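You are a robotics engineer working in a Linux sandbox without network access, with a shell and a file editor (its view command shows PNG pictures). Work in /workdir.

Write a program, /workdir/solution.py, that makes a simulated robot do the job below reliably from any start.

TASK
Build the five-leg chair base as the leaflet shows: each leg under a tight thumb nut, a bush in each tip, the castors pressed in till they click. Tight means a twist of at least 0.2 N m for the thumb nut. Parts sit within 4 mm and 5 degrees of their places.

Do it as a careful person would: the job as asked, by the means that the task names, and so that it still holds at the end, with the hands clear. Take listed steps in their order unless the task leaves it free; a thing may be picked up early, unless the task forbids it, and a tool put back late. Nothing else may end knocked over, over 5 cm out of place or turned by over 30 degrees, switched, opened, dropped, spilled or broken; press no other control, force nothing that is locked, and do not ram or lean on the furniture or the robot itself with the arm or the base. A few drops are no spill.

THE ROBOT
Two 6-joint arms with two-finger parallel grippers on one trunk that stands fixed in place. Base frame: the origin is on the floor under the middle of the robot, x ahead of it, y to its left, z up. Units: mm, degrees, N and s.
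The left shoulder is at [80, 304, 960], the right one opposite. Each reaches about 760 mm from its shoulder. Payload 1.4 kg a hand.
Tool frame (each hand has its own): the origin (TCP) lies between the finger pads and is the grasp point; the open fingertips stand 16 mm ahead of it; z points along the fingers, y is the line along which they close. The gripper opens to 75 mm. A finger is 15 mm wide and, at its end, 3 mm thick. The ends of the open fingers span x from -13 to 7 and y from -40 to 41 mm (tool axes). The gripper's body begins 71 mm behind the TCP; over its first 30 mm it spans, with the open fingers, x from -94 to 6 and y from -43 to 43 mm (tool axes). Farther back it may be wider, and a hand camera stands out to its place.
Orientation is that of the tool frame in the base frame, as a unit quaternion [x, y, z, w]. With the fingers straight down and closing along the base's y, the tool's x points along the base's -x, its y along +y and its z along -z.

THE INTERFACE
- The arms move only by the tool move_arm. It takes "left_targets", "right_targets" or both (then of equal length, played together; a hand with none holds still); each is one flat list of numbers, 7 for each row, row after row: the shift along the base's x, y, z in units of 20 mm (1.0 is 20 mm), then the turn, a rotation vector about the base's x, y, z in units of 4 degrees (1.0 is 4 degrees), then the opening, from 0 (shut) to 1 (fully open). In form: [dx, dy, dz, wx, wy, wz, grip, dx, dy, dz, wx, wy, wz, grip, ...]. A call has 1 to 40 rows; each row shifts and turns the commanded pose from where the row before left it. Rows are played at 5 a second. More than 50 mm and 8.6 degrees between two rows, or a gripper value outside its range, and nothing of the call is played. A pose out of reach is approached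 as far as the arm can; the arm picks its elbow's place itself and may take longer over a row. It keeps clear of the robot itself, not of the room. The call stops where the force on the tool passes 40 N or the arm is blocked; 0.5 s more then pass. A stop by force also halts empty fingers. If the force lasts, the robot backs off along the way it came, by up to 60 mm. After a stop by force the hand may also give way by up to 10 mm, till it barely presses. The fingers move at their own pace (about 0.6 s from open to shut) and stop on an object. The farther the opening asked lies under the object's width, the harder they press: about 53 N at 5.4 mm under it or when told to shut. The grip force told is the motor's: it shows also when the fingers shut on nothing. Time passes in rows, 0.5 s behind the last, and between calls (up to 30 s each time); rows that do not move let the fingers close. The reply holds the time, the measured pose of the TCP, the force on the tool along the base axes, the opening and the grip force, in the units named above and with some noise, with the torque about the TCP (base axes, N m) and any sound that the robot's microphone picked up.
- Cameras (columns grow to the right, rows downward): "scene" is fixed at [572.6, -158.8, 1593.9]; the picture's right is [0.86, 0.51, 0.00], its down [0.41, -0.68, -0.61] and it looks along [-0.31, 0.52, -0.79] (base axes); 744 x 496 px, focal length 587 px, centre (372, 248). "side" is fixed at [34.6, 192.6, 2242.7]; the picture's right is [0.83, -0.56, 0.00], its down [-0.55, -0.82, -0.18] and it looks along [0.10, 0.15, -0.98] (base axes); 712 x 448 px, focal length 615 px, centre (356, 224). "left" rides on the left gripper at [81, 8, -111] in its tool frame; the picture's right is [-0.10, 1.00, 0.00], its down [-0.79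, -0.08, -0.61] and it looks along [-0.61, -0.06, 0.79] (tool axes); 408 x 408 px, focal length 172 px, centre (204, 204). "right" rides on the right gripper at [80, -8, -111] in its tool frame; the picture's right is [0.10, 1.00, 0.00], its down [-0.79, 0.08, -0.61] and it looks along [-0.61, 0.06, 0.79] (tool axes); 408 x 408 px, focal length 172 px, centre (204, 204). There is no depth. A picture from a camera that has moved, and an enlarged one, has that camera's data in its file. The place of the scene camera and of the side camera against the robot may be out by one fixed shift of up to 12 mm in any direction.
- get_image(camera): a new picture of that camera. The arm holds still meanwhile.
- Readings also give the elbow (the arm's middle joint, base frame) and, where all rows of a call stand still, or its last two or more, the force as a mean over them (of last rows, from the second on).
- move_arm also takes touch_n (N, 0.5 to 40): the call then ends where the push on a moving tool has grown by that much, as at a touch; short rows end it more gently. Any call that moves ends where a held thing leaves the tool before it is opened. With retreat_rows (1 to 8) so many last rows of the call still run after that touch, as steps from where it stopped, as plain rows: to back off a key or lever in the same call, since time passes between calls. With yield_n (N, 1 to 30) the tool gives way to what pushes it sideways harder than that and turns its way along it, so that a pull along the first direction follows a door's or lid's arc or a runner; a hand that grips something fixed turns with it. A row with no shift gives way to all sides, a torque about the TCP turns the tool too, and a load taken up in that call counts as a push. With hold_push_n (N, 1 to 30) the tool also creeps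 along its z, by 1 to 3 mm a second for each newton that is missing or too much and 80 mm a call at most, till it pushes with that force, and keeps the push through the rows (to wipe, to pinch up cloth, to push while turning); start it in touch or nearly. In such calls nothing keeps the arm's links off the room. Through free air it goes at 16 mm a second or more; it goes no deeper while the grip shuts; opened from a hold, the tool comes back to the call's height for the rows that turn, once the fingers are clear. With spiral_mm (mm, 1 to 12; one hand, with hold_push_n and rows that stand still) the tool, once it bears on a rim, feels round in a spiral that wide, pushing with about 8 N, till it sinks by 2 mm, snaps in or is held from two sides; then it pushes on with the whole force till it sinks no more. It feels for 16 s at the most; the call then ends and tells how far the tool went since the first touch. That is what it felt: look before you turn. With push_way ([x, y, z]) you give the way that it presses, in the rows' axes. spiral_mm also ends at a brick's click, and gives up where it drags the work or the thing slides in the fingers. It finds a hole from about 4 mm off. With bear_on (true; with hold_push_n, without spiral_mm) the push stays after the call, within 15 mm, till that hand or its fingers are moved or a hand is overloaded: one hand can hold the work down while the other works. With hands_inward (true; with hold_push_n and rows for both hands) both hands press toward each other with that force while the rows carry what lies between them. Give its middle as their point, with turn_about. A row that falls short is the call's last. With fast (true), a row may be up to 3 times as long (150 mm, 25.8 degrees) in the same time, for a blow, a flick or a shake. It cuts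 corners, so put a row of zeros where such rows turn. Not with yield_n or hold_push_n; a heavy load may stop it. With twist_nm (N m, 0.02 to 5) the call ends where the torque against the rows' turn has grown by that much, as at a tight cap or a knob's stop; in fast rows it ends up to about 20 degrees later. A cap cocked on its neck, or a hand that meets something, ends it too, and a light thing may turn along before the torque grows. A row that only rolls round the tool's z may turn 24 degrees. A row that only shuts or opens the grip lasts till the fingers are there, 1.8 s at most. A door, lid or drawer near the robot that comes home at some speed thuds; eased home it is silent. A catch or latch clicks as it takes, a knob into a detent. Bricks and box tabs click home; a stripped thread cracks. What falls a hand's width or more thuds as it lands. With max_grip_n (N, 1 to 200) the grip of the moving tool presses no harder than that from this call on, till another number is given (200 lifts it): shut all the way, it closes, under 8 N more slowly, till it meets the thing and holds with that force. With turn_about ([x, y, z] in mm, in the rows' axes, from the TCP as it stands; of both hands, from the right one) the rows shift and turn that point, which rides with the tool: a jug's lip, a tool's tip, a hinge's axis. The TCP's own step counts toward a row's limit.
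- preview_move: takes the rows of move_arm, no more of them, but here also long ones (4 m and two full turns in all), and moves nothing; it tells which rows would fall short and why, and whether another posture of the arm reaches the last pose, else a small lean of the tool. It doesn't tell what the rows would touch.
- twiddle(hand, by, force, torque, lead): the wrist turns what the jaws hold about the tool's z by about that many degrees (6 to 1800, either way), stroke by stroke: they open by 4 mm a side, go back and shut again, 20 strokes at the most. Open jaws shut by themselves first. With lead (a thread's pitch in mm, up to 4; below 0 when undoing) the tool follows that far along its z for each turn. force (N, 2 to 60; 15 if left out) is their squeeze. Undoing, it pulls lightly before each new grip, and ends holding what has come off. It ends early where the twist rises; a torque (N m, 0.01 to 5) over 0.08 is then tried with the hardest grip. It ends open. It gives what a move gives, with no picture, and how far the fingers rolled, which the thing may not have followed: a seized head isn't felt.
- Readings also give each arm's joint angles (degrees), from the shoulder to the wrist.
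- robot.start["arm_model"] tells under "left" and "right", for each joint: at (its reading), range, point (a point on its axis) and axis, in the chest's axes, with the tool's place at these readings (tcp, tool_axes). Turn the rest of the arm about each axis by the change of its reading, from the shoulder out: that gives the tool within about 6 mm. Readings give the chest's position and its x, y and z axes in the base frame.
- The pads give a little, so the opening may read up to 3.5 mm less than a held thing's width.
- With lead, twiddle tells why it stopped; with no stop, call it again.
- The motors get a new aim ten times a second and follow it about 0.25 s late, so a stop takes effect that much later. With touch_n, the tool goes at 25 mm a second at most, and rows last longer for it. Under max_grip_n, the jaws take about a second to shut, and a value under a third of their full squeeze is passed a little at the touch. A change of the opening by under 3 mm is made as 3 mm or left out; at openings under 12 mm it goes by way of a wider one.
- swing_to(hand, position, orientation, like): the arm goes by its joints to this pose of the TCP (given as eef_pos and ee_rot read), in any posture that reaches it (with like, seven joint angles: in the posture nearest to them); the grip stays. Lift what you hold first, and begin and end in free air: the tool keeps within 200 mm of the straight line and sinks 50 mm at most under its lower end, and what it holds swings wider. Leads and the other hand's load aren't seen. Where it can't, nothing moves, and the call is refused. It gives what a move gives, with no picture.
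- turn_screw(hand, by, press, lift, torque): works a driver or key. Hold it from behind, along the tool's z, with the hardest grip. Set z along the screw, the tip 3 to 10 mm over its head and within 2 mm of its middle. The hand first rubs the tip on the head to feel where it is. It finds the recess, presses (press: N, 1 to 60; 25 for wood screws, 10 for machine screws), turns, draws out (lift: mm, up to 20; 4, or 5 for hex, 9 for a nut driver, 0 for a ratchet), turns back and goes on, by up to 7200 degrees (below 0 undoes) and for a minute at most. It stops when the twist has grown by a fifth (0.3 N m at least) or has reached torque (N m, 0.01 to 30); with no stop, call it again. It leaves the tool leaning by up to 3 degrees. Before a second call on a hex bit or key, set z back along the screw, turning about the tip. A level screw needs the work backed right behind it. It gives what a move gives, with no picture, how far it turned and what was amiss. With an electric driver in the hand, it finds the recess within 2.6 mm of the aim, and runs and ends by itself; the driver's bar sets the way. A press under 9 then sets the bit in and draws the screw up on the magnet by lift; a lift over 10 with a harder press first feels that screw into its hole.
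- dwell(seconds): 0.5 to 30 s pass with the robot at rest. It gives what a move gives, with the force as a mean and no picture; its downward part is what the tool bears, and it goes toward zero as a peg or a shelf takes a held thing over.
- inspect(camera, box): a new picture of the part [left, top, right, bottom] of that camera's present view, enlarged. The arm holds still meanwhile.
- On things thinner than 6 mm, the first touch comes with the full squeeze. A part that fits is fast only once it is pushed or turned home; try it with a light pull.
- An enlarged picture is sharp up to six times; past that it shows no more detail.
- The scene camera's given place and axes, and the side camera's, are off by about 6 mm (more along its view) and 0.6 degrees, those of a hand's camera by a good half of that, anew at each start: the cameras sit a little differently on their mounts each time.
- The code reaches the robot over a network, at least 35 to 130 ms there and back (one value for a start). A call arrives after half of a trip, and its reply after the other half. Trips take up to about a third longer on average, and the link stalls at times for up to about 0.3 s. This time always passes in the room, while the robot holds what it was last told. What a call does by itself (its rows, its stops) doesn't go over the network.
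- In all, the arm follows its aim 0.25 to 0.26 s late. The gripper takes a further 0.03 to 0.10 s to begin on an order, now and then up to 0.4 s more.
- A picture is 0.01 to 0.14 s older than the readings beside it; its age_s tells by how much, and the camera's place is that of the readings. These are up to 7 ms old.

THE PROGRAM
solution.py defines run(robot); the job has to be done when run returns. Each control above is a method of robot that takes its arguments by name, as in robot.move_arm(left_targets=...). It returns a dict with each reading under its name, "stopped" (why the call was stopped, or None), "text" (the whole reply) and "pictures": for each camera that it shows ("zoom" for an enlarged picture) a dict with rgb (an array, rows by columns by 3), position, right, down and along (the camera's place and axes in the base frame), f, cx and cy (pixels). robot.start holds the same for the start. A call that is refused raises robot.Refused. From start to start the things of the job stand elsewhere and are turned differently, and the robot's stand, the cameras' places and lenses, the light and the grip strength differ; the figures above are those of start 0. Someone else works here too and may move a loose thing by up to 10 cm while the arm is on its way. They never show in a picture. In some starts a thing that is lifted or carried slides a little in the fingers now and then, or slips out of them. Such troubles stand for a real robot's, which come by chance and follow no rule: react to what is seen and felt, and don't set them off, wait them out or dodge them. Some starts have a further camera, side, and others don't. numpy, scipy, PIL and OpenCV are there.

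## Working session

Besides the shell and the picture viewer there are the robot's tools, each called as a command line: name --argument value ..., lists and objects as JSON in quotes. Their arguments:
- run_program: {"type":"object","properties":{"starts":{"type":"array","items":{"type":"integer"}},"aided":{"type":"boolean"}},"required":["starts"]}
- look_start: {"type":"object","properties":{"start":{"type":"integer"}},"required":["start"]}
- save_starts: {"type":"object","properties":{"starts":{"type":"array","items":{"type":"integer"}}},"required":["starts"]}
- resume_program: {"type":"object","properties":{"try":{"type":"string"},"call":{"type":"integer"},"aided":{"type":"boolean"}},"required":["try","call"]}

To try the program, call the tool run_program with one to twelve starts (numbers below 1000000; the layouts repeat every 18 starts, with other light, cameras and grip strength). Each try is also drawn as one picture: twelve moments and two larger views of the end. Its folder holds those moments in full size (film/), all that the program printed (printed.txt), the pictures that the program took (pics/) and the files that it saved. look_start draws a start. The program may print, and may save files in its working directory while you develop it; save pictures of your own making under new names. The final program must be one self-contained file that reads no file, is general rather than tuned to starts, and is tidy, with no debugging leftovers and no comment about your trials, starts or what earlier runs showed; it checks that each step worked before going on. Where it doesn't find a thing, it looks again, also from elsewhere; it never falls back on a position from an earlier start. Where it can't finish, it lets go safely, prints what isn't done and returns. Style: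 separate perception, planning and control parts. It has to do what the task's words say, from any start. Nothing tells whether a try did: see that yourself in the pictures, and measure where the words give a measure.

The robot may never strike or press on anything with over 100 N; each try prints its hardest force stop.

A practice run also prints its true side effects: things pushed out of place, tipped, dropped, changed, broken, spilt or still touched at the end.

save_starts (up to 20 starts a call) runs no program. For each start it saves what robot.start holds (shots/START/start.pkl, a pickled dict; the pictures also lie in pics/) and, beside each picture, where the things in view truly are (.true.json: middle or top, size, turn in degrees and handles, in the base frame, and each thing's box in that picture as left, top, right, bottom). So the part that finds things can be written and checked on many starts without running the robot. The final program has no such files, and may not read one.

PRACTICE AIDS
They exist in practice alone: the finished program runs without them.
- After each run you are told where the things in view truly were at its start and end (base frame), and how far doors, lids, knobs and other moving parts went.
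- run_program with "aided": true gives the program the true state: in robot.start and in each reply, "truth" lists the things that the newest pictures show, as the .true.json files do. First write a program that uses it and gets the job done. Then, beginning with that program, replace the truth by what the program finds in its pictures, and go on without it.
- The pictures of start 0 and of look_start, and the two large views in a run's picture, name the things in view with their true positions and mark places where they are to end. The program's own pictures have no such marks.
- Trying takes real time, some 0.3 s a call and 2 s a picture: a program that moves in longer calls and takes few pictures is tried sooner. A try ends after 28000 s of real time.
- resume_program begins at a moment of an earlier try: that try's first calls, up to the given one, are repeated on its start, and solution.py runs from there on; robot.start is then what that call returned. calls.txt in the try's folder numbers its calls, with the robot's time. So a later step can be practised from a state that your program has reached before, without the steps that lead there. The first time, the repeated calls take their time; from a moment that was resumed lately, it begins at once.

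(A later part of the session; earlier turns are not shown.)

View /workdir/v/a.png

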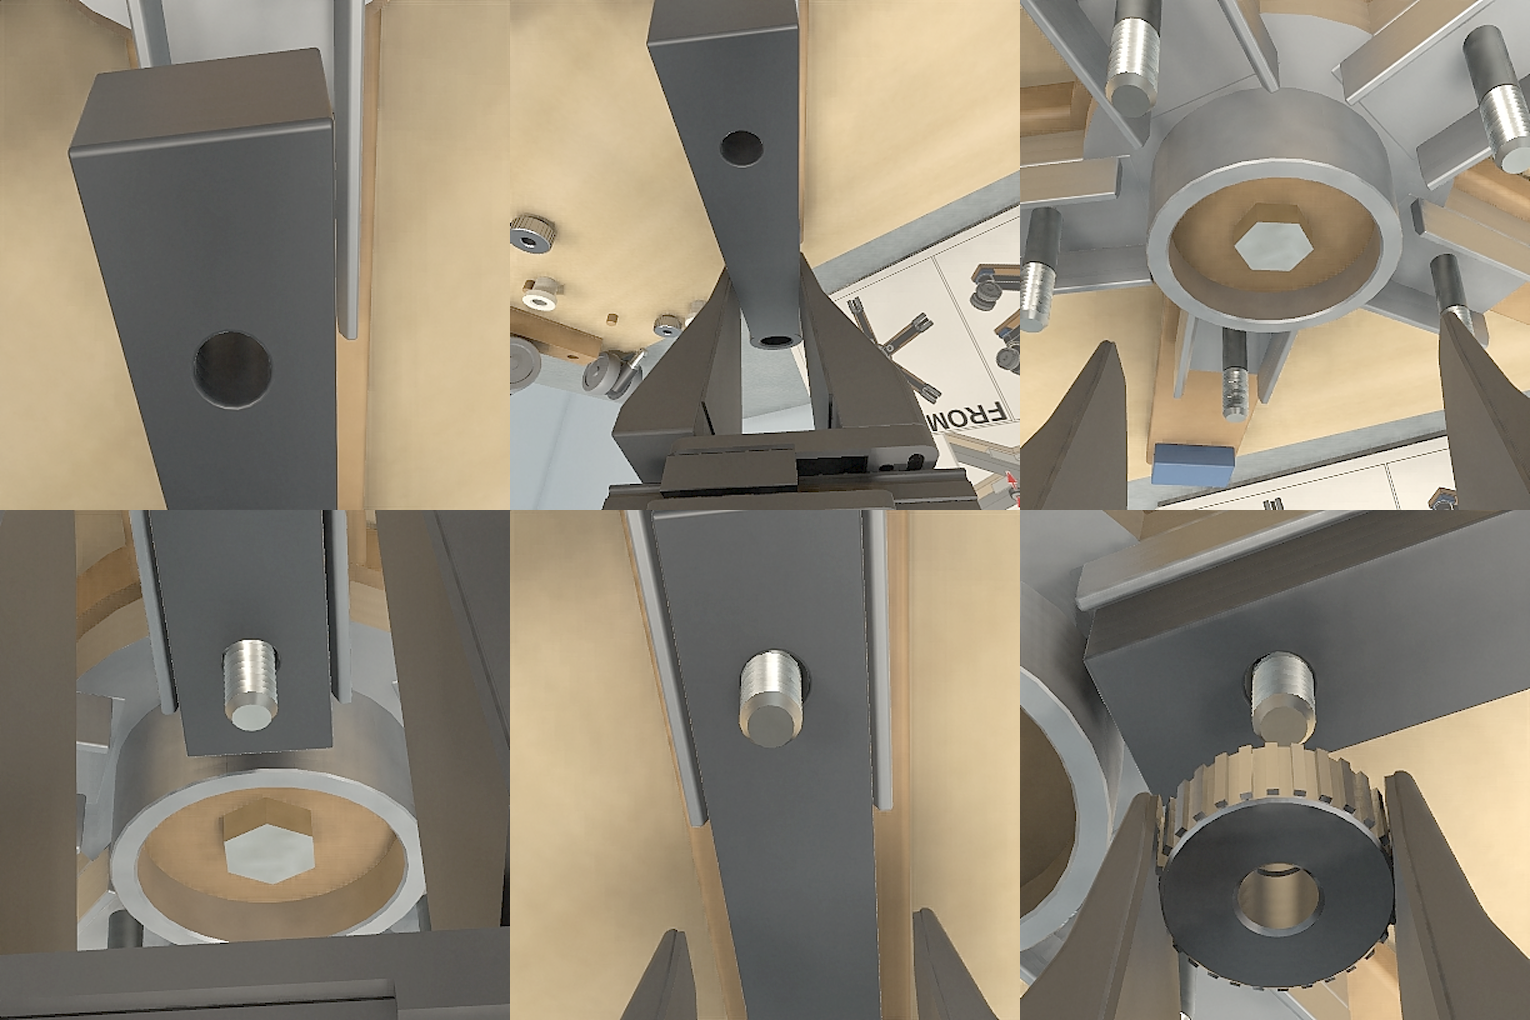

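```bash
cd /workdir; ls; wc -l m/*.py x/*.py; cat m/00_head.py m/10_geometry.py m/20_models.py
```

```text
build.py
cmd.py
dev.py
devrun.py
ed.py
exp1.py
exp2.py
exp3.py
exp4.py
fit1.pkl
fit1.py
fit2.pkl
fit2.py
fit3.py
fit4.py
fit5.py
fit6.py
jl.py
kinfit.py
last.sh
m
mon.sh
mont.py
p1.py
p2.py
pics
rt.py
runs
shots
show.py
solution.py
src
start0
t1.py
t10.py
t11.py
t12.py
t13.py
t14.py
t15.py
t16.py
t17.py
t18.py
t2.py
t3.py
t4.py
t5.py
t6.py
t7.py
t8.py
t9.py
tab.py
v
x
    17 m/00_head.py
   104 m/10_geometry.py
   400 m/20_models.py
    68 m/25_errors.py
   306 m/30_vision.py
    64 m/35_search.py
   271 m/40_parts.py
    76 m/45_scene.py
    81 m/50_space.py
   326 m/55_grasps.py
   222 m/60_control.py
   224 m/70_looking.py
   309 m/75_skills.py
   103 m/80_job.py
    97 x/hooks.py
     1 x/o.py
    14 x/s1.py
  2683 total
"""Builds the five-leg chair base: legs, thumb nuts, bushes, castors.

Lengths are in mm and angles in degrees. A pose is a 4 x 4 matrix in the base
frame. The file has these parts: geometry, models, perception, planning,
control and the job itself.
"""
import functools
import itertools

import cv2
import numpy as np
from scipy.spatial.transform import Rotation


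class Trouble(Exception):
    """A step could not be done as planned."""


# =============================================================================
# Geometry
# =============================================================================

UP = np.array([0.0, 0.0, 1.0])


def shift(x=0.0, y=0.0, z=0.0):
    """Pose of a pure shift; arrays give a stack of poses."""
    x, y, z = np.broadcast_arrays(x, y, z)
    pose = np.tile(np.eye(4), x.shape + (1, 1))
    pose[..., 0, 3], pose[..., 1, 3], pose[..., 2, 3] = x, y, z
    return pose


def _turn(angle, i, j):
    angle = np.radians(angle)
    pose = np.tile(np.eye(4), np.shape(angle) + (1, 1))
    pose[..., i, i] = pose[..., j, j] = np.cos(angle)
    pose[..., j, i] = np.sin(angle)
    pose[..., i, j] = -np.sin(angle)
    return pose


def turn_x(angle):
    return _turn(angle, 1, 2)


def turn_y(angle):
    return _turn(angle, 2, 0)


def turn_z(angle):
    return _turn(angle, 0, 1)


def make_pose(position, rotation):
    pose = np.eye(4)
    pose[:3, :3], pose[:3, 3] = rotation, position
    return pose


def inverse(pose):
    result = np.array(pose)
    result[..., :3, :3] = np.swapaxes(pose[..., :3, :3], -1, -2)
    result[..., :3, 3] = -(result[..., :3, :3] @ pose[..., :3, 3:])[..., 0]
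    return result


def transform(pose, points):
    """Points (n, 3) under a pose or a stack of poses; a single point stays one."""
    points = np.asarray(points, float)
    if points.ndim == 1:
        return pose[..., :3, :3] @ points + pose[..., :3, 3]
    return points @ np.swapaxes(pose[..., :3, :3], -1, -2) + pose[..., None, :3, 3]


def nudge(step, pivot):
    """The motion that turns by step[3:] about the pivot and shifts by step[:3]."""
    rotation = Rotation.from_rotvec(step[3:], degrees=True).as_matrix()
    return make_pose(pivot - rotation @ pivot + step[:3], rotation)


def about_upright(point, angle):
    """The turn, or turns, about the upright through a point."""
    return shift(*point) @ turn_z(angle) @ shift(*-point)


def difference(goal, pose):
    """Shift and rotation vector that lead from a pose to the goal."""
    rotation = Rotation.from_matrix(goal[..., :3, :3] @ np.swapaxes(pose[..., :3, :3], -1, -2))
    return np.concatenate([goal[..., :3, 3] - pose[..., :3, 3], rotation.as_rotvec(degrees=True)], -1)


def blend(start, goal, share):
    return nudge(difference(goal, start) * share, start[:3, 3]) @ start


def length(vector):
    return np.linalg.norm(vector, axis=-1)


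def unit(vector):
    return vector / np.maximum(length(vector), 1e-9)[..., None]


def heading(vector):
    return np.degrees(np.arctan2(vector[..., 1], vector[..., 0]))


def angle_between(a, b):
    return np.degrees(np.arccos(np.clip((unit(a) * unit(b)).sum(-1), -1, 1)))


def wrap(angle, period=360.0):
    return (angle + period / 2) % period - period / 2


def righted(pose, axis, toward=UP):
    """The pose after the least turn about its origin that lays axis onto toward."""
    normal = unit(np.cross(axis, toward)) * angle_between(axis, toward)
    return nudge(np.r_[0, 0, 0, normal], pose[:3, 3]) @ pose


# =============================================================================
# Models of the parts
# =============================================================================

BOARD_HALF = np.array([205.0, 450.0])
BOARD_THICKNESS = 9.0
RACK_HEIGHT = 25.0
RACK_HOLES = [(-165.0 + 76 * k, -380.0, RACK_HEIGHT) for k in range(5)]
PEGS = [(-165.0 + 76 * k, -310.0, 0.0) for k in range(5)]
STUD_RADIUS = 58.0          # from the middle of the hub
STUD_TOP = 60.0
PAD_RADIUS = 185.0
CHANNEL_FLOOR = 26.0
LEG_HEIGHT = 22.0
LEG_HOLE, LEG_SOCKET = -60.7, 69.3
NUT_HEIGHT = 15.6
BUSH_BODY, BUSH_HEIGHT = 16.3, 21.5
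CASTOR_STEM = 22.0
CASTOR_AXLE = np.array([16.2, 0.0, 32.0])
WHEEL_RADIUS, WHEEL_FACE = 25.0, 24.3


class Shape:
    """Solids of a part, and the edges by which it shows in a picture.

    A solid is a pose, half sizes and a flag: a box, or a cylinder along z.
    An outline is the pair of lines at which the side of a cylinder turns away.
    """

    def __init__(self):
        self.solids, self.outlines = [], []
        self.points, self.tangents = np.zeros((0, 3)), np.zeros((0, 3))
        self.frame = np.eye(4)

    def _edge(self, points, tangents):
        self.points = np.r_[self.points, transform(self.frame, points)]
        self.tangents = np.r_[self.tangents, tangents @ self.frame[:3, :3].T]

    def line(self, start, end, count):
        start, end = np.array(start, float), np.array(end, float)
        shares = np.linspace(0, 1, count + 2)[1:-1, None]
        self._edge(start + shares * (end - start), np.tile(unit(end - start), (count, 1)))

    def circle(self, x, z, radius, count, arc=(0, 360)):
        angles = np.radians(arc[0] + (np.arange(count) + 0.5) * (arc[1] - arc[0]) / count)
        cos, sin, zero = np.cos(angles), np.sin(angles), np.zeros(count)
        self._edge(np.c_[x + radius * cos, radius * sin, z + zero], np.c_[-sin, cos, zero])

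    def outline(self, x, z_range, radius, count):
        for z in np.linspace(*z_range, count + 2)[1:-1]:
            self.outlines.append(np.r_[transform(self.frame, [x, 0, z]), self.frame[:3, 2], radius])

    def block(self, x_range, y_range, z_range):
        low, high = np.array([x_range, y_range, z_range], float).T
        self.solids.append((self.frame @ shift(*(low + high) / 2), (high - low) / 2, False))

    def rod(self, x, z_range, radius):
        half = np.array([radius, radius, (z_range[1] - z_range[0]) / 2])
        self.solids.append((self.frame @ shift(x, 0, sum(z_range) / 2), half, True))

    def box(self, x_range, y_range, z_range, counts):
        self.block(x_range, y_range, z_range)
        for y, z in itertools.product(y_range, z_range):
            self.line([x_range[0], y, z], [x_range[1], y, z], counts[0])
        for x, z in itertools.product(x_range, z_range):
            self.line([x, y_range[0], z], [x, y_range[1], z], counts[1])
        for x, y in itertools.product(x_range, y_range):
            self.line([x, y, z_range[0]], [x, y, z_range[1]], counts[2])

    def cylinder(self, x, z_range, radius, count, outline_count=3):
        self.rod(x, z_range, radius)
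        self.outline(x, z_range, radius, outline_count)
        for z in z_range:
            self.circle(x, z, radius, count)

    def edges(self, eye):
        """Edge points and their tangents as seen from one or many eyes (in the shape's frame)."""
        outlines = np.reshape(self.outlines, (-1, 7))
        centres, axes, radii = outlines[:, :3], outlines[:, 3:6], outlines[:, 6:]
        across = eye[..., None, :] - centres
        across -= axes * (across * axes).sum(-1, keepdims=True)
        cos = np.minimum(radii / np.maximum(length(across), 1e-6)[..., None], 1.0)
        middle = centres + radii * cos * unit(across)
        aside = radii * np.sqrt(1 - cos ** 2) * np.cross(axes, unit(across))
        fixed = np.broadcast_to(self.points, eye.shape[:-1] + self.points.shape)
        return np.concatenate([fixed, middle + aside, middle - aside], -2), np.r_[self.tangents, axes, axes]


def board_shape():
    """The board with its rack, label and pegs; the origin is the middle of its top."""
    shape = Shape()
    x, y = BOARD_HALF
    shape.box((-x, x), (-y, y), (-BOARD_THICKNESS, 0), (40, 90, 0))
    shape.box((-185, 159), (-395, -365), (0, RACK_HEIGHT), (36, 5, 3))
    shape.block((-202, -186), (320, 440), (-1, 0.1))
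    for hole, peg in zip(RACK_HOLES, PEGS):
        shape.frame = shift(*hole)
        shape.circle(0, 0, 5.6, 10)
        shape.frame = shift(*peg)
        shape.cylinder(0, (0, 9), 4.8, 8, 2)
    return shape


def hub_shape():
    """The hub on its star-shaped jig; the origin lies under its middle."""
    shape = Shape()
    for k in range(5):
        shape.frame = turn_z(72 * k)
        shape.block((30, 200), (-22, 22), (4, 15))
        shape.box((172.2, 197.8), (-18.8, 18.8), (15, 25.5), (5, 6, 2))
        shape.block((30, 87.7), (-16.6, 16.6), (15, CHANNEL_FLOOR))
        for z in (15, CHANNEL_FLOOR):
            shape.line([87.7, -16.6, z], [87.7, 16.6, z], 5)
        for side in (-1, 1):
            shape.block((34, 87.7), sorted((13.6 * side, 16.6 * side)), (CHANNEL_FLOOR, 37.7))
            for z in (4, 15):
                shape.line([50, 21.8 * side, z], [200, 21.8 * side, z], 10)
            shape.line([45, 16.6 * side, 15], [87.7, 16.6 * side, 15], 5)
            shape.line([34, 16.6 * side, 37.7], [87.7, 16.6 * side, 37.7], 7)
            shape.line([87.7, 16.6 * side, 15], [87.7, 16.6 * side, 37.7], 3)
        shape.rod(STUD_RADIUS, (CHANNEL_FLOOR, STUD_TOP - 1), 3.9)
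        shape.outline(STUD_RADIUS, (CHANNEL_FLOOR, STUD_TOP - 2), 3.9, 7)
        shape.circle(STUD_RADIUS, STUD_TOP, 2.9, 6)
        shape.circle(0, CHANNEL_FLOOR, 46, 3, (22, 50))
    shape.frame = np.eye(4)
    shape.rod(0, (0, 15), 56)
    shape.rod(0, (15, CHANNEL_FLOOR), 46)
    shape.rod(0, (CHANNEL_FLOOR, 47.4), 29.6)
    shape.circle(0, 47.4, 29.6, 36)
    shape.circle(0, 47.4, 25.0, 36)
    return shape


def leg_shape():
    """A leg along x with the socket at +x; the origin is under its middle."""
    shape = Shape()
    shape.block((-83.5, LEG_SOCKET), (-12.45, 12.45), (0, LEG_HEIGHT))
    shape.rod(LEG_SOCKET, (0, LEG_HEIGHT), 14.4)
    shape.outline(LEG_SOCKET, (0, LEG_HEIGHT), 14.4, 4)
    for z in (0, LEG_HEIGHT - 0.3):
        for y in (-12.45, 12.45):
            shape.line([-83.5, y, z], [61, y, z], 18)
        shape.line([-83.5, -12.45, z], [-83.5, 12.45, z], 6)
        shape.circle(LEG_SOCKET, z, 14.4, 18, (-120, 120))
    for y in (-12.45, 12.45):
        shape.line([-83.5, y, 0], [-83.5, y, LEG_HEIGHT], 4)
    for z in (0.8, LEG_HEIGHT - 0.8):
        shape.circle(LEG_HOLE, z, 4.55, 14)
    shape.circle(LEG_SOCKET, LEG_HEIGHT - 1.05, 8.55, 24)
    return shape


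def nut_shape():
    """A thumb nut, collar down; the origin is the middle of its foot."""
    shape = Shape()
    shape.cylinder(0, (5.5, NUT_HEIGHT - 0.2), 12.8, 28, 4)
    shape.cylinder(0, (0, 5.5), 8.2, 14, 2)
    for z in (0, NUT_HEIGHT - 0.2):
        shape.circle(0, z, 4.5, 14)
    return shape


def bush_shape():
    """A bush, flange up; the origin is the middle of its foot."""
    shape = Shape()
    shape.cylinder(0, (BUSH_BODY, BUSH_HEIGHT), 12.04, 28, 2)
    shape.rod(0, (0, BUSH_BODY), 8.45)
    shape.outline(0, (1, BUSH_BODY), 8.45, 6)
    shape.circle(0, 1.05, 8.45, 22)
    for z in (0, BUSH_HEIGHT - 0.7):
        shape.circle(0, z, 5.45, 16)
    return shape


def wheels_shape(centre=(0, 0, 0)):
    """The twin wheels of a castor round their centre, the axle along y."""
    shape = Shape()
    for side in (-1, 1):
        shape.frame = shift(*centre) @ turn_x(90 * side)
        shape.rod(0, (9.6, WHEEL_FACE), WHEEL_RADIUS - 0.8)
        shape.outline(0, (11, 23), WHEEL_RADIUS, 3)
        shape.circle(0, 9.6, WHEEL_RADIUS - 0.8, 32)
        shape.circle(0, WHEEL_FACE, WHEEL_RADIUS - 0.8, 32)
        shape.circle(0, WHEEL_FACE, 16.5, 16)
        shape.rod(0, (0, 9.6), 21.3)
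        shape.outline(0, (0, 7), 21.3, 2)
    shape.frame = np.eye(4)
    return shape


def castor_shape():
    """A castor, stem down and axle along y; the origin is the root of the stem."""
    shape = wheels_shape(CASTOR_AXLE)
    shape.rod(0, (-CASTOR_STEM, 0), 5.3)
    shape.outline(0, (-CASTOR_STEM + 2, 0), 5.3, 8)
    shape.circle(0, -CASTOR_STEM, 3.8, 8)
    shape.rod(0, (0, 34), 8.3)
    shape.outline(0, (1, 30), 8.3, 8)
    shape.circle(0, 1, 8.3, 14)
    return shape


def leaflet_shape():
    """The leaflet, leaning back toward +x; the origin is the middle of its lower edge."""
    shape = Shape()
    shape.block((0, 130), (-211, 211), (0, 2))
    shape.frame = turn_y(31)
    shape.block((0, 3), (-211, 211), (0, 308))
    corners = [(0, -211, 0), (0, 211, 0), (0, 211, 308), (0, -211, 308)]
    for start, end in zip(corners, corners[1:] + corners[:1]):
        shape.line(start, end, 30)
    return shape


def mount_shape():
    """The robot's own plate, mast and shoulders (base frame)."""
    shape = Shape()
    shape.block((-72, 170), (-432, 432), (815, 883))
    shape.rod(-45, (883, 1500), 35)
    for y in (-300, 300):
        shape.frame = shift(y=y)
        shape.rod(60, (883, 1200), 55)
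    return shape


def offside_shape():
    """The table beyond the legs' end of the board, which is not surveyed (board's frame)."""
    shape = Shape()
    shape.block((-300, 300), (BOARD_HALF[1] + 25, 900), (0, 55))
    return shape


SHAPES = {"board": board_shape(), "hub": hub_shape(), "leg": leg_shape(), "nut": nut_shape(),
          "bush": bush_shape(), "castor": castor_shape(), "wheels": wheels_shape(),
          "leaflet": leaflet_shape(), "mount": mount_shape(), "offside": offside_shape()}


class Body:
    """A thing in the room: its kind and its pose."""

    def __init__(self, kind, pose, shape=None):
        self.kind, self.shape, self.pose = kind, shape or SHAPES[kind], np.array(pose)
        self.merit = self.support = 0.0         # how clearly it was seen

    @property
    def position(self):
        return self.pose[:3, 3]

    def points(self):
        return transform(self.pose, self.shape.points)

    def solids(self):
        return [(self.pose @ pose, half, is_round) for pose, half, is_round in self.shape.solids]


# =============================================================================
# Model of the arms
# =============================================================================

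MIRROR = {"left": -1, "right": 1}
JOINT_LOW = np.array([-145.0, -85.0, 23.0, -87.0, 4.0, -117.0])     # the elbow is kept a little bent
JOINT_HIGH = np.array([145.0, 116.0, 172.0, 87.0, 176.0, 117.0])
STRETCHED = 36.0            # with the elbow straighter than this, friction reads as a large force
UPPER_ARM, FOREARM, WRIST_LINK = 264.0, (-60.0, 245.0), 74.0
WRIST_TO_TCP = np.array([44.0, 0.0, 166.3])
FINGERTIP = 16.0
FULL_OPENING = 75.0
FINGERS_DOWN = turn_y(180)


def shoulder(side):
    return np.array([60.0, -300.0 * MIRROR[side], 960.0])


def link_poses(side, joints):
    """Poses of the six links and of the tool for one or many sets of joint angles."""
    q, mirror = np.moveaxis(np.asarray(joints, float), -1, 0), MIRROR[side]
    steps = [shift(*shoulder(side)) @ turn_z(mirror * q[0]),
             shift(20) @ turn_y(q[1]),
             shift(z=UPPER_ARM) @ turn_y(q[2]),
             shift(FOREARM[0], 0, FOREARM[1]) @ turn_y(q[3]),
             shift(z=WRIST_LINK) @ turn_x(mirror * (q[4] - 90)),
             turn_z(mirror * q[5]),
             shift(*WRIST_TO_TCP)]
    return list(itertools.accumulate(steps, np.matmul))


def forward(side, joints):
    return link_poses(side, joints)[-1]


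def backward(side, tool):
    """Joint angles for one or many tool poses; where the arm is too short, it is stretched toward them."""
    mirror = MIRROR[side]
    wrist = transform(tool, -WRIST_TO_TCP) - shoulder(side)
    swing = heading(wrist)
    local = turn_z(-swing) @ tool
    lean = -np.degrees(np.arcsin(np.clip(local[..., 1, 2], -1, 1)))
    pitch = np.degrees(np.arctan2(local[..., 0, 2], local[..., 2, 2])) % 360
    roll = heading((inverse(turn_y(pitch) @ turn_x(lean)) @ local)[..., :3, 0])
    out = length(wrist[..., :2]) - 20 - WRIST_LINK * np.sin(np.radians(pitch))
    up = wrist[..., 2] - WRIST_LINK * np.cos(np.radians(pitch))
    forearm = np.hypot(*FOREARM)
    cos = (out ** 2 + up ** 2 - UPPER_ARM ** 2 - forearm ** 2) / (2 * UPPER_ARM * forearm)
    bend = np.arccos(np.clip(cos, -1, 1))
    lift = np.degrees(np.arctan2(out, up)
                      - np.arctan2(forearm * np.sin(bend), UPPER_ARM + forearm * np.cos(bend)))
    elbow = np.degrees(bend + np.arctan2(-FOREARM[0], FOREARM[1]))
    return np.stack([mirror * swing, lift, elbow, pitch - lift - elbow,
                     90 + mirror * lean, mirror * roll], -1)


def within_limits(joints):
    """Joint angles that can be held and leave the tool as nearly as may be where these put it."""
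    too_straight = np.maximum(JOINT_LOW[2] - joints[..., 2:3], 0)
    return np.clip(joints + too_straight * [0, -0.49, 1, -0.51, 0, 0], JOINT_LOW, JOINT_HIGH)


def joint_axes(side, links):
    mirror = MIRROR[side]
    columns = [(2, mirror), (1, 1), (1, 1), (1, 1), (0, mirror), (2, mirror)]
    return np.array([sign * link[..., :3, column] for link, (column, sign) in zip(links, columns)])


def jacobian(side, joints, point=None):
    """Shift of a point on the tool (mm) and turn of the tool (degrees) for a degree of each joint."""
    links = link_poses(side, joints)
    axes = joint_axes(side, links)
    point = links[6][:3, 3] if point is None else point
    levers = point - np.array([link[:3, 3] for link in links[:6]])
    return np.c_[np.radians(np.cross(axes, levers)), axes].T


def gravity_torques(side, joints):
    """Rough torques (N m) that the arm's own weight puts on its joints."""
    links = link_poses(side, joints)
    axes, torques = joint_axes(side, links), np.zeros(np.shape(joints))
    masses = [(1.2, [0, 0, 132]), (1.0, [-50, 0, 122]), (0.45, [-50, 0, 60]), (0.4, [0, 0, 0]),
              (0.7, [5, 0, 75])]
    for index, (mass, centre) in enumerate(masses, 1):
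        place = transform(links[index], centre)
        for joint in range(1, index + 1):
            lever, axis = place - links[joint][..., :3, 3], axes[joint]
            torques[..., joint] += 9.81e-3 * mass * (lever[..., 0] * axis[..., 1] - lever[..., 1] * axis[..., 0])
    return torques


FINGER_PROFILE = [(16, -8, 3), (-12, -30, 7.5), (-36, -58, 18), (-48, -100, 22), (-68, -100, 24)]
FINGER_FRONT = 5.6          # each row above: z, the heel's x and the thickness there


def finger_shape(opening):
    """The outlines of both fingers as the hand's camera sees them (tool frame)."""
    shape = Shape()
    for side in (-1, 1):
        for start, end, count in [((5.6, 3.0, 11), (5.6, 7.0, -12), 10), ((5.5, 9.2, -17.7), (5.6, 15.4, -31.7), 6),
                                  ((3, 0.3, 16), (-6, 0.3, 16), 6), ((-8.5, 0.2, 14), (-18.3, 0.1, 1.2), 6),
                                  ((-18.3, 0.1, 1.2), (-36.4, 1.2, -19.4), 8)]:
            shape.line(*[(x, side * (opening / 2 + y), z) for x, y, z in (start, end)], count)
    return shape


def hand_hulls(opening):
    """The fingers and the gripper's body as convex pieces (corner points in the tool frame)."""
    pieces = []
    for side, pair in itertools.product((-1, 1), zip(FINGER_PROFILE, FINGER_PROFILE[1:])):
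        pieces.append([(x, side * (opening / 2 + y), z) for z, heel, thickness in pair
                       for x in (heel, FINGER_FRONT) for y in (0, thickness)])
    pieces.append(list(itertools.product((-94, 7), (-46, 46), (-90, -60))))
    pieces.append(list(itertools.product((-74, -14), (-31, 31), (-200, -90))))
    return [np.array(piece, float) for piece in pieces]


def finger_points(opening):
    """Points on the fingers' ends, close enough together to test for collisions (tool frame)."""
    levels = np.array([16, 10, 3, -4, -12, -20, -28])
    heels, thicknesses = (np.interp(-levels, -np.array(FINGER_PROFILE)[:, 0], np.array(FINGER_PROFILE)[:, k])
                          for k in (1, 2))
    return np.array([(x, side * (opening / 2 + y), z) for z, heel, thickness in zip(levels, heels, thicknesses)
                     for x in np.linspace(FINGER_FRONT, heel, int((FINGER_FRONT - heel) / 14) + 2)
                     for y in (0, thickness) for side in (-1, 1)])


def hand_points(side, opening):
    """Points on the rest of the hand and round its camera (tool frame)."""
    fingers = [(x, way * (opening / 2 + y), z) for z, heel, thickness in FINGER_PROFILE[2:4]
               for x in np.linspace(FINGER_FRONT, heel, 4) for y in (0, thickness) for way in (-1, 1)]
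    body = itertools.product((-94, -60, -27, 7), (-46, 0, 46), (-66, -100))
    wrist = itertools.product((-85, -3), (-40, 40), (-150, -200))
    ball = unit(np.array([way for way in itertools.product((-1, 0, 1), repeat=3) if any(way)], float))
    return np.r_[fingers, list(body), list(wrist), [80, -8 * MIRROR[side], -111] + 15 * ball, [[45, 0, -111]]]


def arm_hulls(links):
    """Boxes round the links and the hand (corner points in the base frame)."""
    boxes = [(1, (-50, 50), (-50, 50), (-50, 310)), (2, (-105, 45), (-50, 50), (-40, 290)),
             (3, (-95, 45), (-45, 45), (0, 115)), (6, (-105, 10), (-70, 70), (-170, 16)),
             (6, (0, 105), (-30, 30), (-150, -95))]
    return [transform(links[link], list(itertools.product(*ranges))) for link, *ranges in boxes]
```

```bash
cd /workdir; cat m/25_errors.py m/30_vision.py
```

```text
class ArmErrors:
    """Where the tool and its camera truly are for given joint readings.

    The values are the shift and turn of the arm's foot, the offsets of the six
    joints, the shift and turn of the camera on its mount, and the sag of the big
    and of the small joints. A sense tells, from -1 to 1, which way each joint last moved.
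    """

    LIKELY = np.r_[np.zeros(18), 0.05, 0.45]
    SPREAD = np.r_[[15.0] * 3, [0.7] * 3, [2.0] * 6, [3.5] * 3, [0.5] * 3, 0.03, 0.15]
    BACKLASH = np.array([0.12, 0.07, 0.04, 0.03, 0.08, 0.06])
    SCATTER = np.diag([0.7] * 3 + [0.12] * 3) ** 2

    def __init__(self, side, stated_mount):
        self.side, self.stated_mount = side, stated_mount
        self.values, self.covariance = self.LIKELY.copy(), np.diag(self.SPREAD ** 2)
        self.sightings = []

    def foot(self, values=None):
        return nudge((self.values if values is None else values)[:6], shoulder(self.side))

    def _deviation(self, values, torques, sense):
        return values[6:12] + np.r_[0, values[[18, 18, 19, 19]], 0] * torques - self.BACKLASH * sense

    def mount(self, values=None):
        values = self.values if values is None else values
        return nudge(values[12:18], self.stated_mount[:3, 3]) @ self.stated_mount

    def links(self, joints, sense=0.0):
        true_joints = joints + self._deviation(self.values, gravity_torques(self.side, joints), sense)
        return self.foot() @ np.array(link_poses(self.side, true_joints))

    def joints_for(self, tool, sense=0.0):
        """The readings at which the tool truly has this pose or these poses."""
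        joints = backward(self.side, inverse(self.foot()) @ tool)
        return joints - self._deviation(self.values, gravity_torques(self.side, joints), sense)

    def _cameras(self, values, joints, sense):
        """Camera poses for rows of readings; a row of NaN stands for the tool's own frame."""
        true_joints = joints + self._deviation(values, gravity_torques(self.side, joints), sense)
        tools = self.foot(values) @ forward(self.side, true_joints)
        return np.where(np.isnan(tools[:, :1, 3:]), np.eye(4), tools) @ self.mount(values)

    def _slopes(self, joints, sense):
        cameras = self._cameras(self.values, joints, sense)
        slopes = [difference(self._cameras(self.values + step, joints, sense), cameras) / step.sum()
                  for step in np.diag(self.SPREAD) * 1e-3]
        return cameras, np.stack(slopes, -1)

    def camera_covariance(self, joints, sense):
        slopes = self._slopes(joints[None], sense[None])[1][0]
        return slopes @ self.covariance @ slopes.T + self.SCATTER

    def learn(self, joints, sense, camera_pose, covariance):
        """Takes in where the camera was found at these readings, and fits all sightings anew."""
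        self.sightings.append((joints, sense, camera_pose, np.linalg.inv(4 * covariance + self.SCATTER)))
        joints, sense, found, weights = (np.array(column) for column in zip(*self.sightings))
        for turn in range(6):
            cameras, slopes = self._slopes(joints, sense)
            misses = difference(found, cameras)
            surprise = np.einsum("ni,nij,nj->n", misses, weights, misses)
            trust = weights / (1 + (turn > 1) * surprise / 15)[:, None, None]
            self.covariance = np.linalg.inv(np.diag(self.SPREAD ** -2)
                                            + np.einsum("nia,nij,njb->ab", slopes, trust, slopes))
            self.values = self.values + self.covariance @ (
                np.einsum("nia,nij,nj->a", slopes, trust, misses) + (self.LIKELY - self.values) / self.SPREAD ** 2)

# =============================================================================
# Perception: fitting models to the edges in pictures
# =============================================================================

class Camera:
    """The pose of a camera (x right, y down, z ahead), shared by its pictures."""

    def __init__(self, pose):
        self.pose = np.array(pose)

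    @property
    def position(self):
        return self.pose[:3, 3]


class Lens:
    """What a camera covers when its picture is not enlarged."""

    def __init__(self, picture):
        self.focal, self.centre = picture["f"], np.array([picture["cx"], picture["cy"]])
        self.size = np.array(picture["rgb"].shape[1::-1])

    def box_round(self, point, radius):
        """The part of the picture that holds a ball round this point (camera frame), if any."""
        pixel = self.centre + self.focal * point[:2] / max(point[2], 1e-3)
        if (pixel < 0).any() or (pixel > self.size).any():
            return None
        share = np.clip(2 * radius * self.focal * length(point) / point[2] ** 2 / self.size.min(), 1 / 6, 1)
        corner = np.clip(pixel - share * self.size / 2, 0, (1 - share) * self.size)
        return np.r_[corner, corner + share * self.size].tolist()


def stated_camera_pose(picture):
    axes = np.array([picture["right"], picture["down"], picture["along"]], float).T
    return make_pose(picture["position"], Rotation.from_matrix(axes).as_matrix())


class View:
    """One picture, with its brightness and warmth (red over blue) on a log scale."""

    def __init__(self, picture, camera):
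        self.camera, self.rgb = camera, picture["rgb"]
        self.focal, self.centre = picture["f"], np.array([picture["cx"], picture["cy"]])
        self.size = np.array(self.rgb.shape[1::-1])
        logs = np.log(self.rgb.astype(np.float32) + 20)
        channels = np.dstack([logs.mean(2), 1.2 * (logs[..., 0] - logs[..., 2])])
        self.channels = cv2.GaussianBlur(channels, (0, 0), 0.7)
        self.hidden = np.zeros(self.rgb.shape[:2], np.uint8)

    def local(self, points):
        return (points - self.camera.position) @ self.camera.pose[:3, :3]

    def project(self, points):
        """Pixel places of points; those behind the camera land far outside."""
        local = self.local(points)
        return self.centre + self.focal * local[..., :2] / np.maximum(local[..., 2:], 1e-3)

    def on_level(self, pixels, height):
        """The points at that height which show at these pixels."""
        flat = (np.asarray(pixels, float) - self.centre) / self.focal
        rays = np.concatenate([flat, np.ones_like(flat[..., :1])], -1) @ self.camera.pose[:3, :3].T
        drop = np.minimum(rays[..., 2:], -1e-3)
        return self.camera.position + rays * (height - self.camera.position[2]) / drop

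    def scale(self, point):
        """Pixels to a millimetre at that point."""
        return self.focal / max(self.local(point)[2], 20.0)

    def shows(self, pixels, border=0):
        inside = ((pixels >= border) & (pixels < self.size - border)).all(-1)
        cells = np.where(inside[..., None], pixels, 0).astype(int)
        return inside & (self.hidden[cells[..., 1], cells[..., 0]] == 0)

    def sample(self, image, pixels):
        """Values of an image of this view's size at pixel places (rows of places)."""
        places = np.clip(pixels - 0.5, -1e4, 1e4).astype(np.float32)
        return cv2.remap(image, places[..., 0], places[..., 1], cv2.INTER_LINEAR,
                         borderMode=cv2.BORDER_REPLICATE)

    def cover(self, mask, corners, margin):
        """Marks in a mask the convex hull of these points, widened by margin (mm)."""
        corners = corners[self.local(corners)[:, 2] > 15]
        if len(corners) >= 3:
            hull = cv2.convexHull(np.clip(self.project(corners), -3e4, 3e4).astype(np.int32))
            cv2.fillConvexPoly(mask, hull, 1)
            cv2.polylines(mask, [hull], True, 1, int(np.clip(2 * margin * self.scale(corners.mean(0)), 1, 200)))

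    def hide(self, corners, margin):
        self.cover(self.hidden, corners, margin)

    def slopes(self):
        return [cv2.Sobel(self.channels, cv2.CV_32F, dx, 1 - dx, scale=0.125) for dx in (1, 0)]

    @functools.lru_cache(maxsize=14)
    def responses(self, tolerance):
        """For eight directions, how surely an edge of that direction lies within tolerance (pixels)."""
        slopes = self.slopes()
        across = [length(slopes[0] * np.cos(a) + slopes[1] * np.sin(a)).astype(np.float32)
                  for a in np.radians(22.5 * np.arange(8))]
        disc = cv2.getStructuringElement(cv2.MORPH_ELLIPSE, (tolerance | 1, tolerance | 1))
        layers = []
        for k in range(8):
            strength = np.clip((across[k] - 1.6 * across[k - 4] - 0.01) / 0.035, 0, 1) * (self.hidden == 0)
            strength = cv2.GaussianBlur(cv2.dilate(strength, disc), (0, 0), 0.4 * tolerance)
            layers.append(strength - 0.7 * cv2.blur(strength, (8 * tolerance + 9,) * 2))
        return np.array(layers)

    def agreement(self, points, tangents, tolerance):
        """How well edge points (any array of them) lie on edges; 0 where they do not show."""
        pixels, _, normals = edge_normals(self, points, tangents)
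        shown = self.shows(pixels)
        cells = np.where(shown[..., None], pixels, 0).astype(int)
        directions = np.round(heading(normals) / 22.5).astype(int) % 8
        return self.responses(tolerance)[directions, cells[..., 1], cells[..., 0]] * shown


def crossing(solid, starts, ways):
    """At which multiples of their ways rays enter and leave a solid (enter >= leave: they miss it)."""
    pose, half, is_round = solid
    starts, ways = (starts - pose[:3, 3]) @ pose[:3, :3], ways @ pose[:3, :3]
    ways[abs(ways) < 1e-9] = 1e-9
    ends = np.stack([(-half - starts) / ways, (half - starts) / ways])
    enter, leave = ends.min(0).max(1), ends.max(0).min(1)
    if is_round:
        a, b = (ways[:, :2] ** 2).sum(1), (starts[:, :2] * ways[:, :2]).sum(1)
        root = np.sqrt(np.maximum(b * b - a * ((starts[:, :2] ** 2).sum(1) - half[0] ** 2), 0))
        enter, leave = np.maximum(enter, (-b - root) / a), np.minimum(leave, (root - b) / a)
    return enter, leave


def inside(points, solids, margin=0.0):
    """Which of the points lie within margin of one of the solids."""
    result = np.zeros(points.shape[:-1], bool)
    for pose, half, is_round in solids:
        local = (points - pose[:3, 3]) @ pose[:3, :3]
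        result |= (abs(local) < half + margin).all(-1) & (length(local[..., :2]) * is_round < half[0] + margin)
    return result


def blocked(points, eye, solids):
    """Which of the points lie behind or inside one of the solids, seen from eye."""
    result = np.zeros(len(points), bool)
    rays = eye - points
    sights = unit(rays)
    for pose, half, is_round in solids:
        offsets = pose[:3, 3] - points
        along = np.maximum((offsets * sights).sum(1), 0)
        near = np.flatnonzero(~result & ((offsets ** 2).sum(1) - along ** 2 < half @ half))
        if len(near):
            enter, leave = crossing((pose, half - 0.2, is_round), points[near], rays[near])
            result[near] = (leave > np.maximum(enter, 0)) & (enter < 1)
    return result


CHAMFER_DEPTH = 2.0         # an edge sunk this little under a face still shows


def visible_edges(view, body, solids):
    """Edge points and tangents of a body, in its own frame, that show in a view."""
    points, tangents = body.shape.edges(transform(inverse(body.pose), view.camera.position))
    placed = transform(body.pose, points)
    keep = np.flatnonzero(view.shows(view.project(placed), 3))
    nearer = placed[keep] + CHAMFER_DEPTH * unit(view.camera.position - placed[keep])
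    keep = keep[~blocked(nearer, view.camera.position, solids)]
    return points[keep], tangents[keep]


def edge_normals(view, points, tangents):
    pixels = view.project(points)
    along = unit(view.project(points + 0.1 * tangents) - pixels)
    return pixels, along, np.stack([-along[..., 1], along[..., 0]], -1)


def match_edges(view, points, tangents, reach):
    """For each model point the edge within reach (pixels) across it: place, normal, weight."""
    pixels, along, normals = edge_normals(view, points, tangents)
    steps = np.arange(-reach - 1, reach + 1.1, 0.5)
    lines = pixels[:, None] + steps[:, None] * normals[:, None]
    profiles = sum(view.sample(view.channels, lines + aside * along[:, None]) for aside in (-1.5, 0, 1.5)) / 3
    slopes, steps = length(profiles[:, 2:] - profiles[:, :-2]), steps[2:-2]
    before, middle, after = slopes[:, :-2], slopes[:, 1:-1], slopes[:, 2:]
    merit = (middle >= before) * (middle >= after) * np.sqrt(middle) * np.exp(-1.4 * (steps / reach) ** 2)
    best = np.arange(len(points)), merit.argmax(1)
    bend = np.minimum(before[best] - 2 * middle[best] + after[best], -1e-9)
    offsets = steps[best[1]] + np.clip(0.25 * (before[best] - after[best]) / bend, -0.5, 0.5)
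    weights = np.clip((middle[best] - 0.02) / 0.05, 0, 1) * (merit[best] > 0)
    return pixels + offsets[:, None] * normals, normals, weights


def loosely(shift_mm, turn_deg):
    return np.diag([shift_mm] * 3 + [turn_deg] * 3).astype(float)


def sliding(shift_mm, turn_deg):
    return np.diag([shift_mm, shift_mm, 0, 0, 0, turn_deg]).astype(float)


def hinged(frame, origin, spreads):
    """The freedom of a body with this origin to shift along and turn about the axes of a frame."""
    axes = frame[:3, :3]
    levers = np.radians(np.cross(axes.T, origin - frame[:3, 3])).T
    return np.block([[axes, levers], [np.zeros((3, 3)), axes]]) * spreads


class Fit:
    """Moves cameras and bodies until the bodies' edges lie on those in the views.

    freedom maps each camera or body that may move to a 6 x 6 matrix whose columns
    are its likely shifts and turns. Bodies under screens only hide others.
    """

    EDGE_NOISE, SHAPE_NOISE = 0.6, 0.3          # pixels and mm

    def __init__(self, views, bodies, freedom, reaches=(8, 6, 4, 3, 2, 2), screens=()):
        self.views, self.bodies = views, bodies
        self.screens = [body for body in screens if body not in bodies]
        self.columns = {thing: slice(6 * k, 6 * k + 6) for k, thing in enumerate(freedom)}
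        self.freedom, self.starts = freedom, {thing: thing.pose for thing in freedom}
        self.state = np.zeros(6 * len(freedom))
        self.information = np.eye(len(self.state))
        for number, reach in enumerate(reaches):
            if number % 2 == 0:
                self._choose_edges()
            matches = self._match(reach)
            for _ in range(3 if freedom else 0):
                self._step(matches, reach)
        self._rate(self._match(2.5))

    def _choose_edges(self):
        solids = [solid for body in self.bodies + self.screens for solid in body.solids()]
        edges = [(view, body, *visible_edges(view, body, solids))
                 for view in self.views for body in self.bodies]
        self.edges = [entry for entry in edges if len(entry[2])]

    def _match(self, reach):
        return [match_edges(view, transform(body.pose, points), tangents @ body.pose[:3, :3].T, reach)
                for view, body, points, tangents in self.edges]

    def _step(self, matches, reach):
        information, pull = np.eye(len(self.state)), self.state.copy()
        for (view, body, points, _), (places, normals, weights) in zip(self.edges, matches):
            placed = transform(body.pose, points)
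            local = view.local(placed)
            misses = ((view.project(placed) - places) * normals).sum(1)
            slopes = np.c_[normals, -(normals * local[:, :2]).sum(1) / local[:, 2]]
            slopes = (slopes * view.focal / local[:, 2:]) @ view.camera.pose[:3, :3].T
            rows = np.zeros((len(points), len(self.state)))
            for thing, sign in ((body, 1), (view.camera, -1)):
                if thing in self.freedom:
                    turns = np.radians(np.cross(placed - thing.position, slopes))
                    rows[:, self.columns[thing]] = sign * np.c_[slopes, turns] @ self.freedom[thing]
            noise = np.hypot(self.EDGE_NOISE, self.SHAPE_NOISE * view.focal / local[:, 2])
            weights = weights / (1 + (misses / np.maximum(noise, reach / 4)) ** 2) / noise ** 2
            information += rows.T @ (rows * weights[:, None])
            pull += rows.T @ (weights * misses)
        self.state -= np.linalg.solve(information, pull)
        self.information = information
        for thing, start in self.starts.items():
            thing.pose = nudge(self.freedom[thing] @ self.state[self.columns[thing]], start[:3, 3]) @ start

    def _rate(self, matches):
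        self.seen = {body: 0 for body in self.bodies}
        self.hits = {body: 0.0 for body in self.bodies}
        for (view, body, points, _), (places, _, weights) in zip(self.edges, matches):
            misses = length(view.project(transform(body.pose, points)) - places)
            tolerance = 0.9 + 0.2 * view.scale(body.position)
            self.seen[body] += len(points)
            self.hits[body] += (weights * (misses < tolerance)).sum()

    def support(self, body=None):
        """The share of a body's visible edge points (or of all) that lie on an edge."""
        bodies = self.bodies if body is None else [body]
        return sum(self.hits[b] for b in bodies) / max(sum(self.seen[b] for b in bodies), 1)

    def covariance(self, thing):
        columns, freedom = self.columns[thing], self.freedom[thing]
        return freedom @ np.linalg.inv(self.information)[columns, columns] @ freedom.T


def grid(*axes):
    """All combinations of the values of the axes, as one array for each axis."""
    return [values.ravel() for values in np.meshgrid(*axes)]


def find_camera(view, bodies, covariance, screens=()):
    """Fits a view's camera to known bodies, after a search over its turn if that is unsure."""
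    camera, start = view.camera, view.camera.pose
    reach = min(2.5 * np.sqrt(np.diag(covariance)[3:].max()), 10.5)
    if reach > 1.5:
        solids = [solid for body in [*bodies, *screens] for solid in body.solids()]
        edges = [(body.pose, *visible_edges(view, body, solids)) for body in bodies]
        points = np.concatenate([transform(pose, points) for pose, points, _ in edges])[::2]
        tangents = np.concatenate([tangents @ pose[:3, :3].T for pose, _, tangents in edges])[::2]
        steps = np.arange(-reach, reach + 0.1, 1.3)
        turns = Rotation.from_rotvec(np.transpose(grid(steps, steps, steps)), degrees=True).as_matrix()
        scores = view.agreement((points - camera.position) @ turns + camera.position, tangents @ turns, 4).sum(1)
        starts = [make_pose(camera.position, turns[k] @ start[:3, :3]) for k in np.argsort(-scores)[[0, 3, 9]]]
        freedom = loosely(12, 2)
    else:
        starts, freedom = [start], 2 * np.linalg.cholesky(covariance)
    results = []
    for camera.pose in starts:
        results.append((Fit([view], bodies, {camera: freedom}, (9, 7, 5, 4, 3, 2, 2), screens), camera.pose))
    fit, camera.pose = max(results, key=lambda result: sum(result[0].hits.values()))
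    return fit
```

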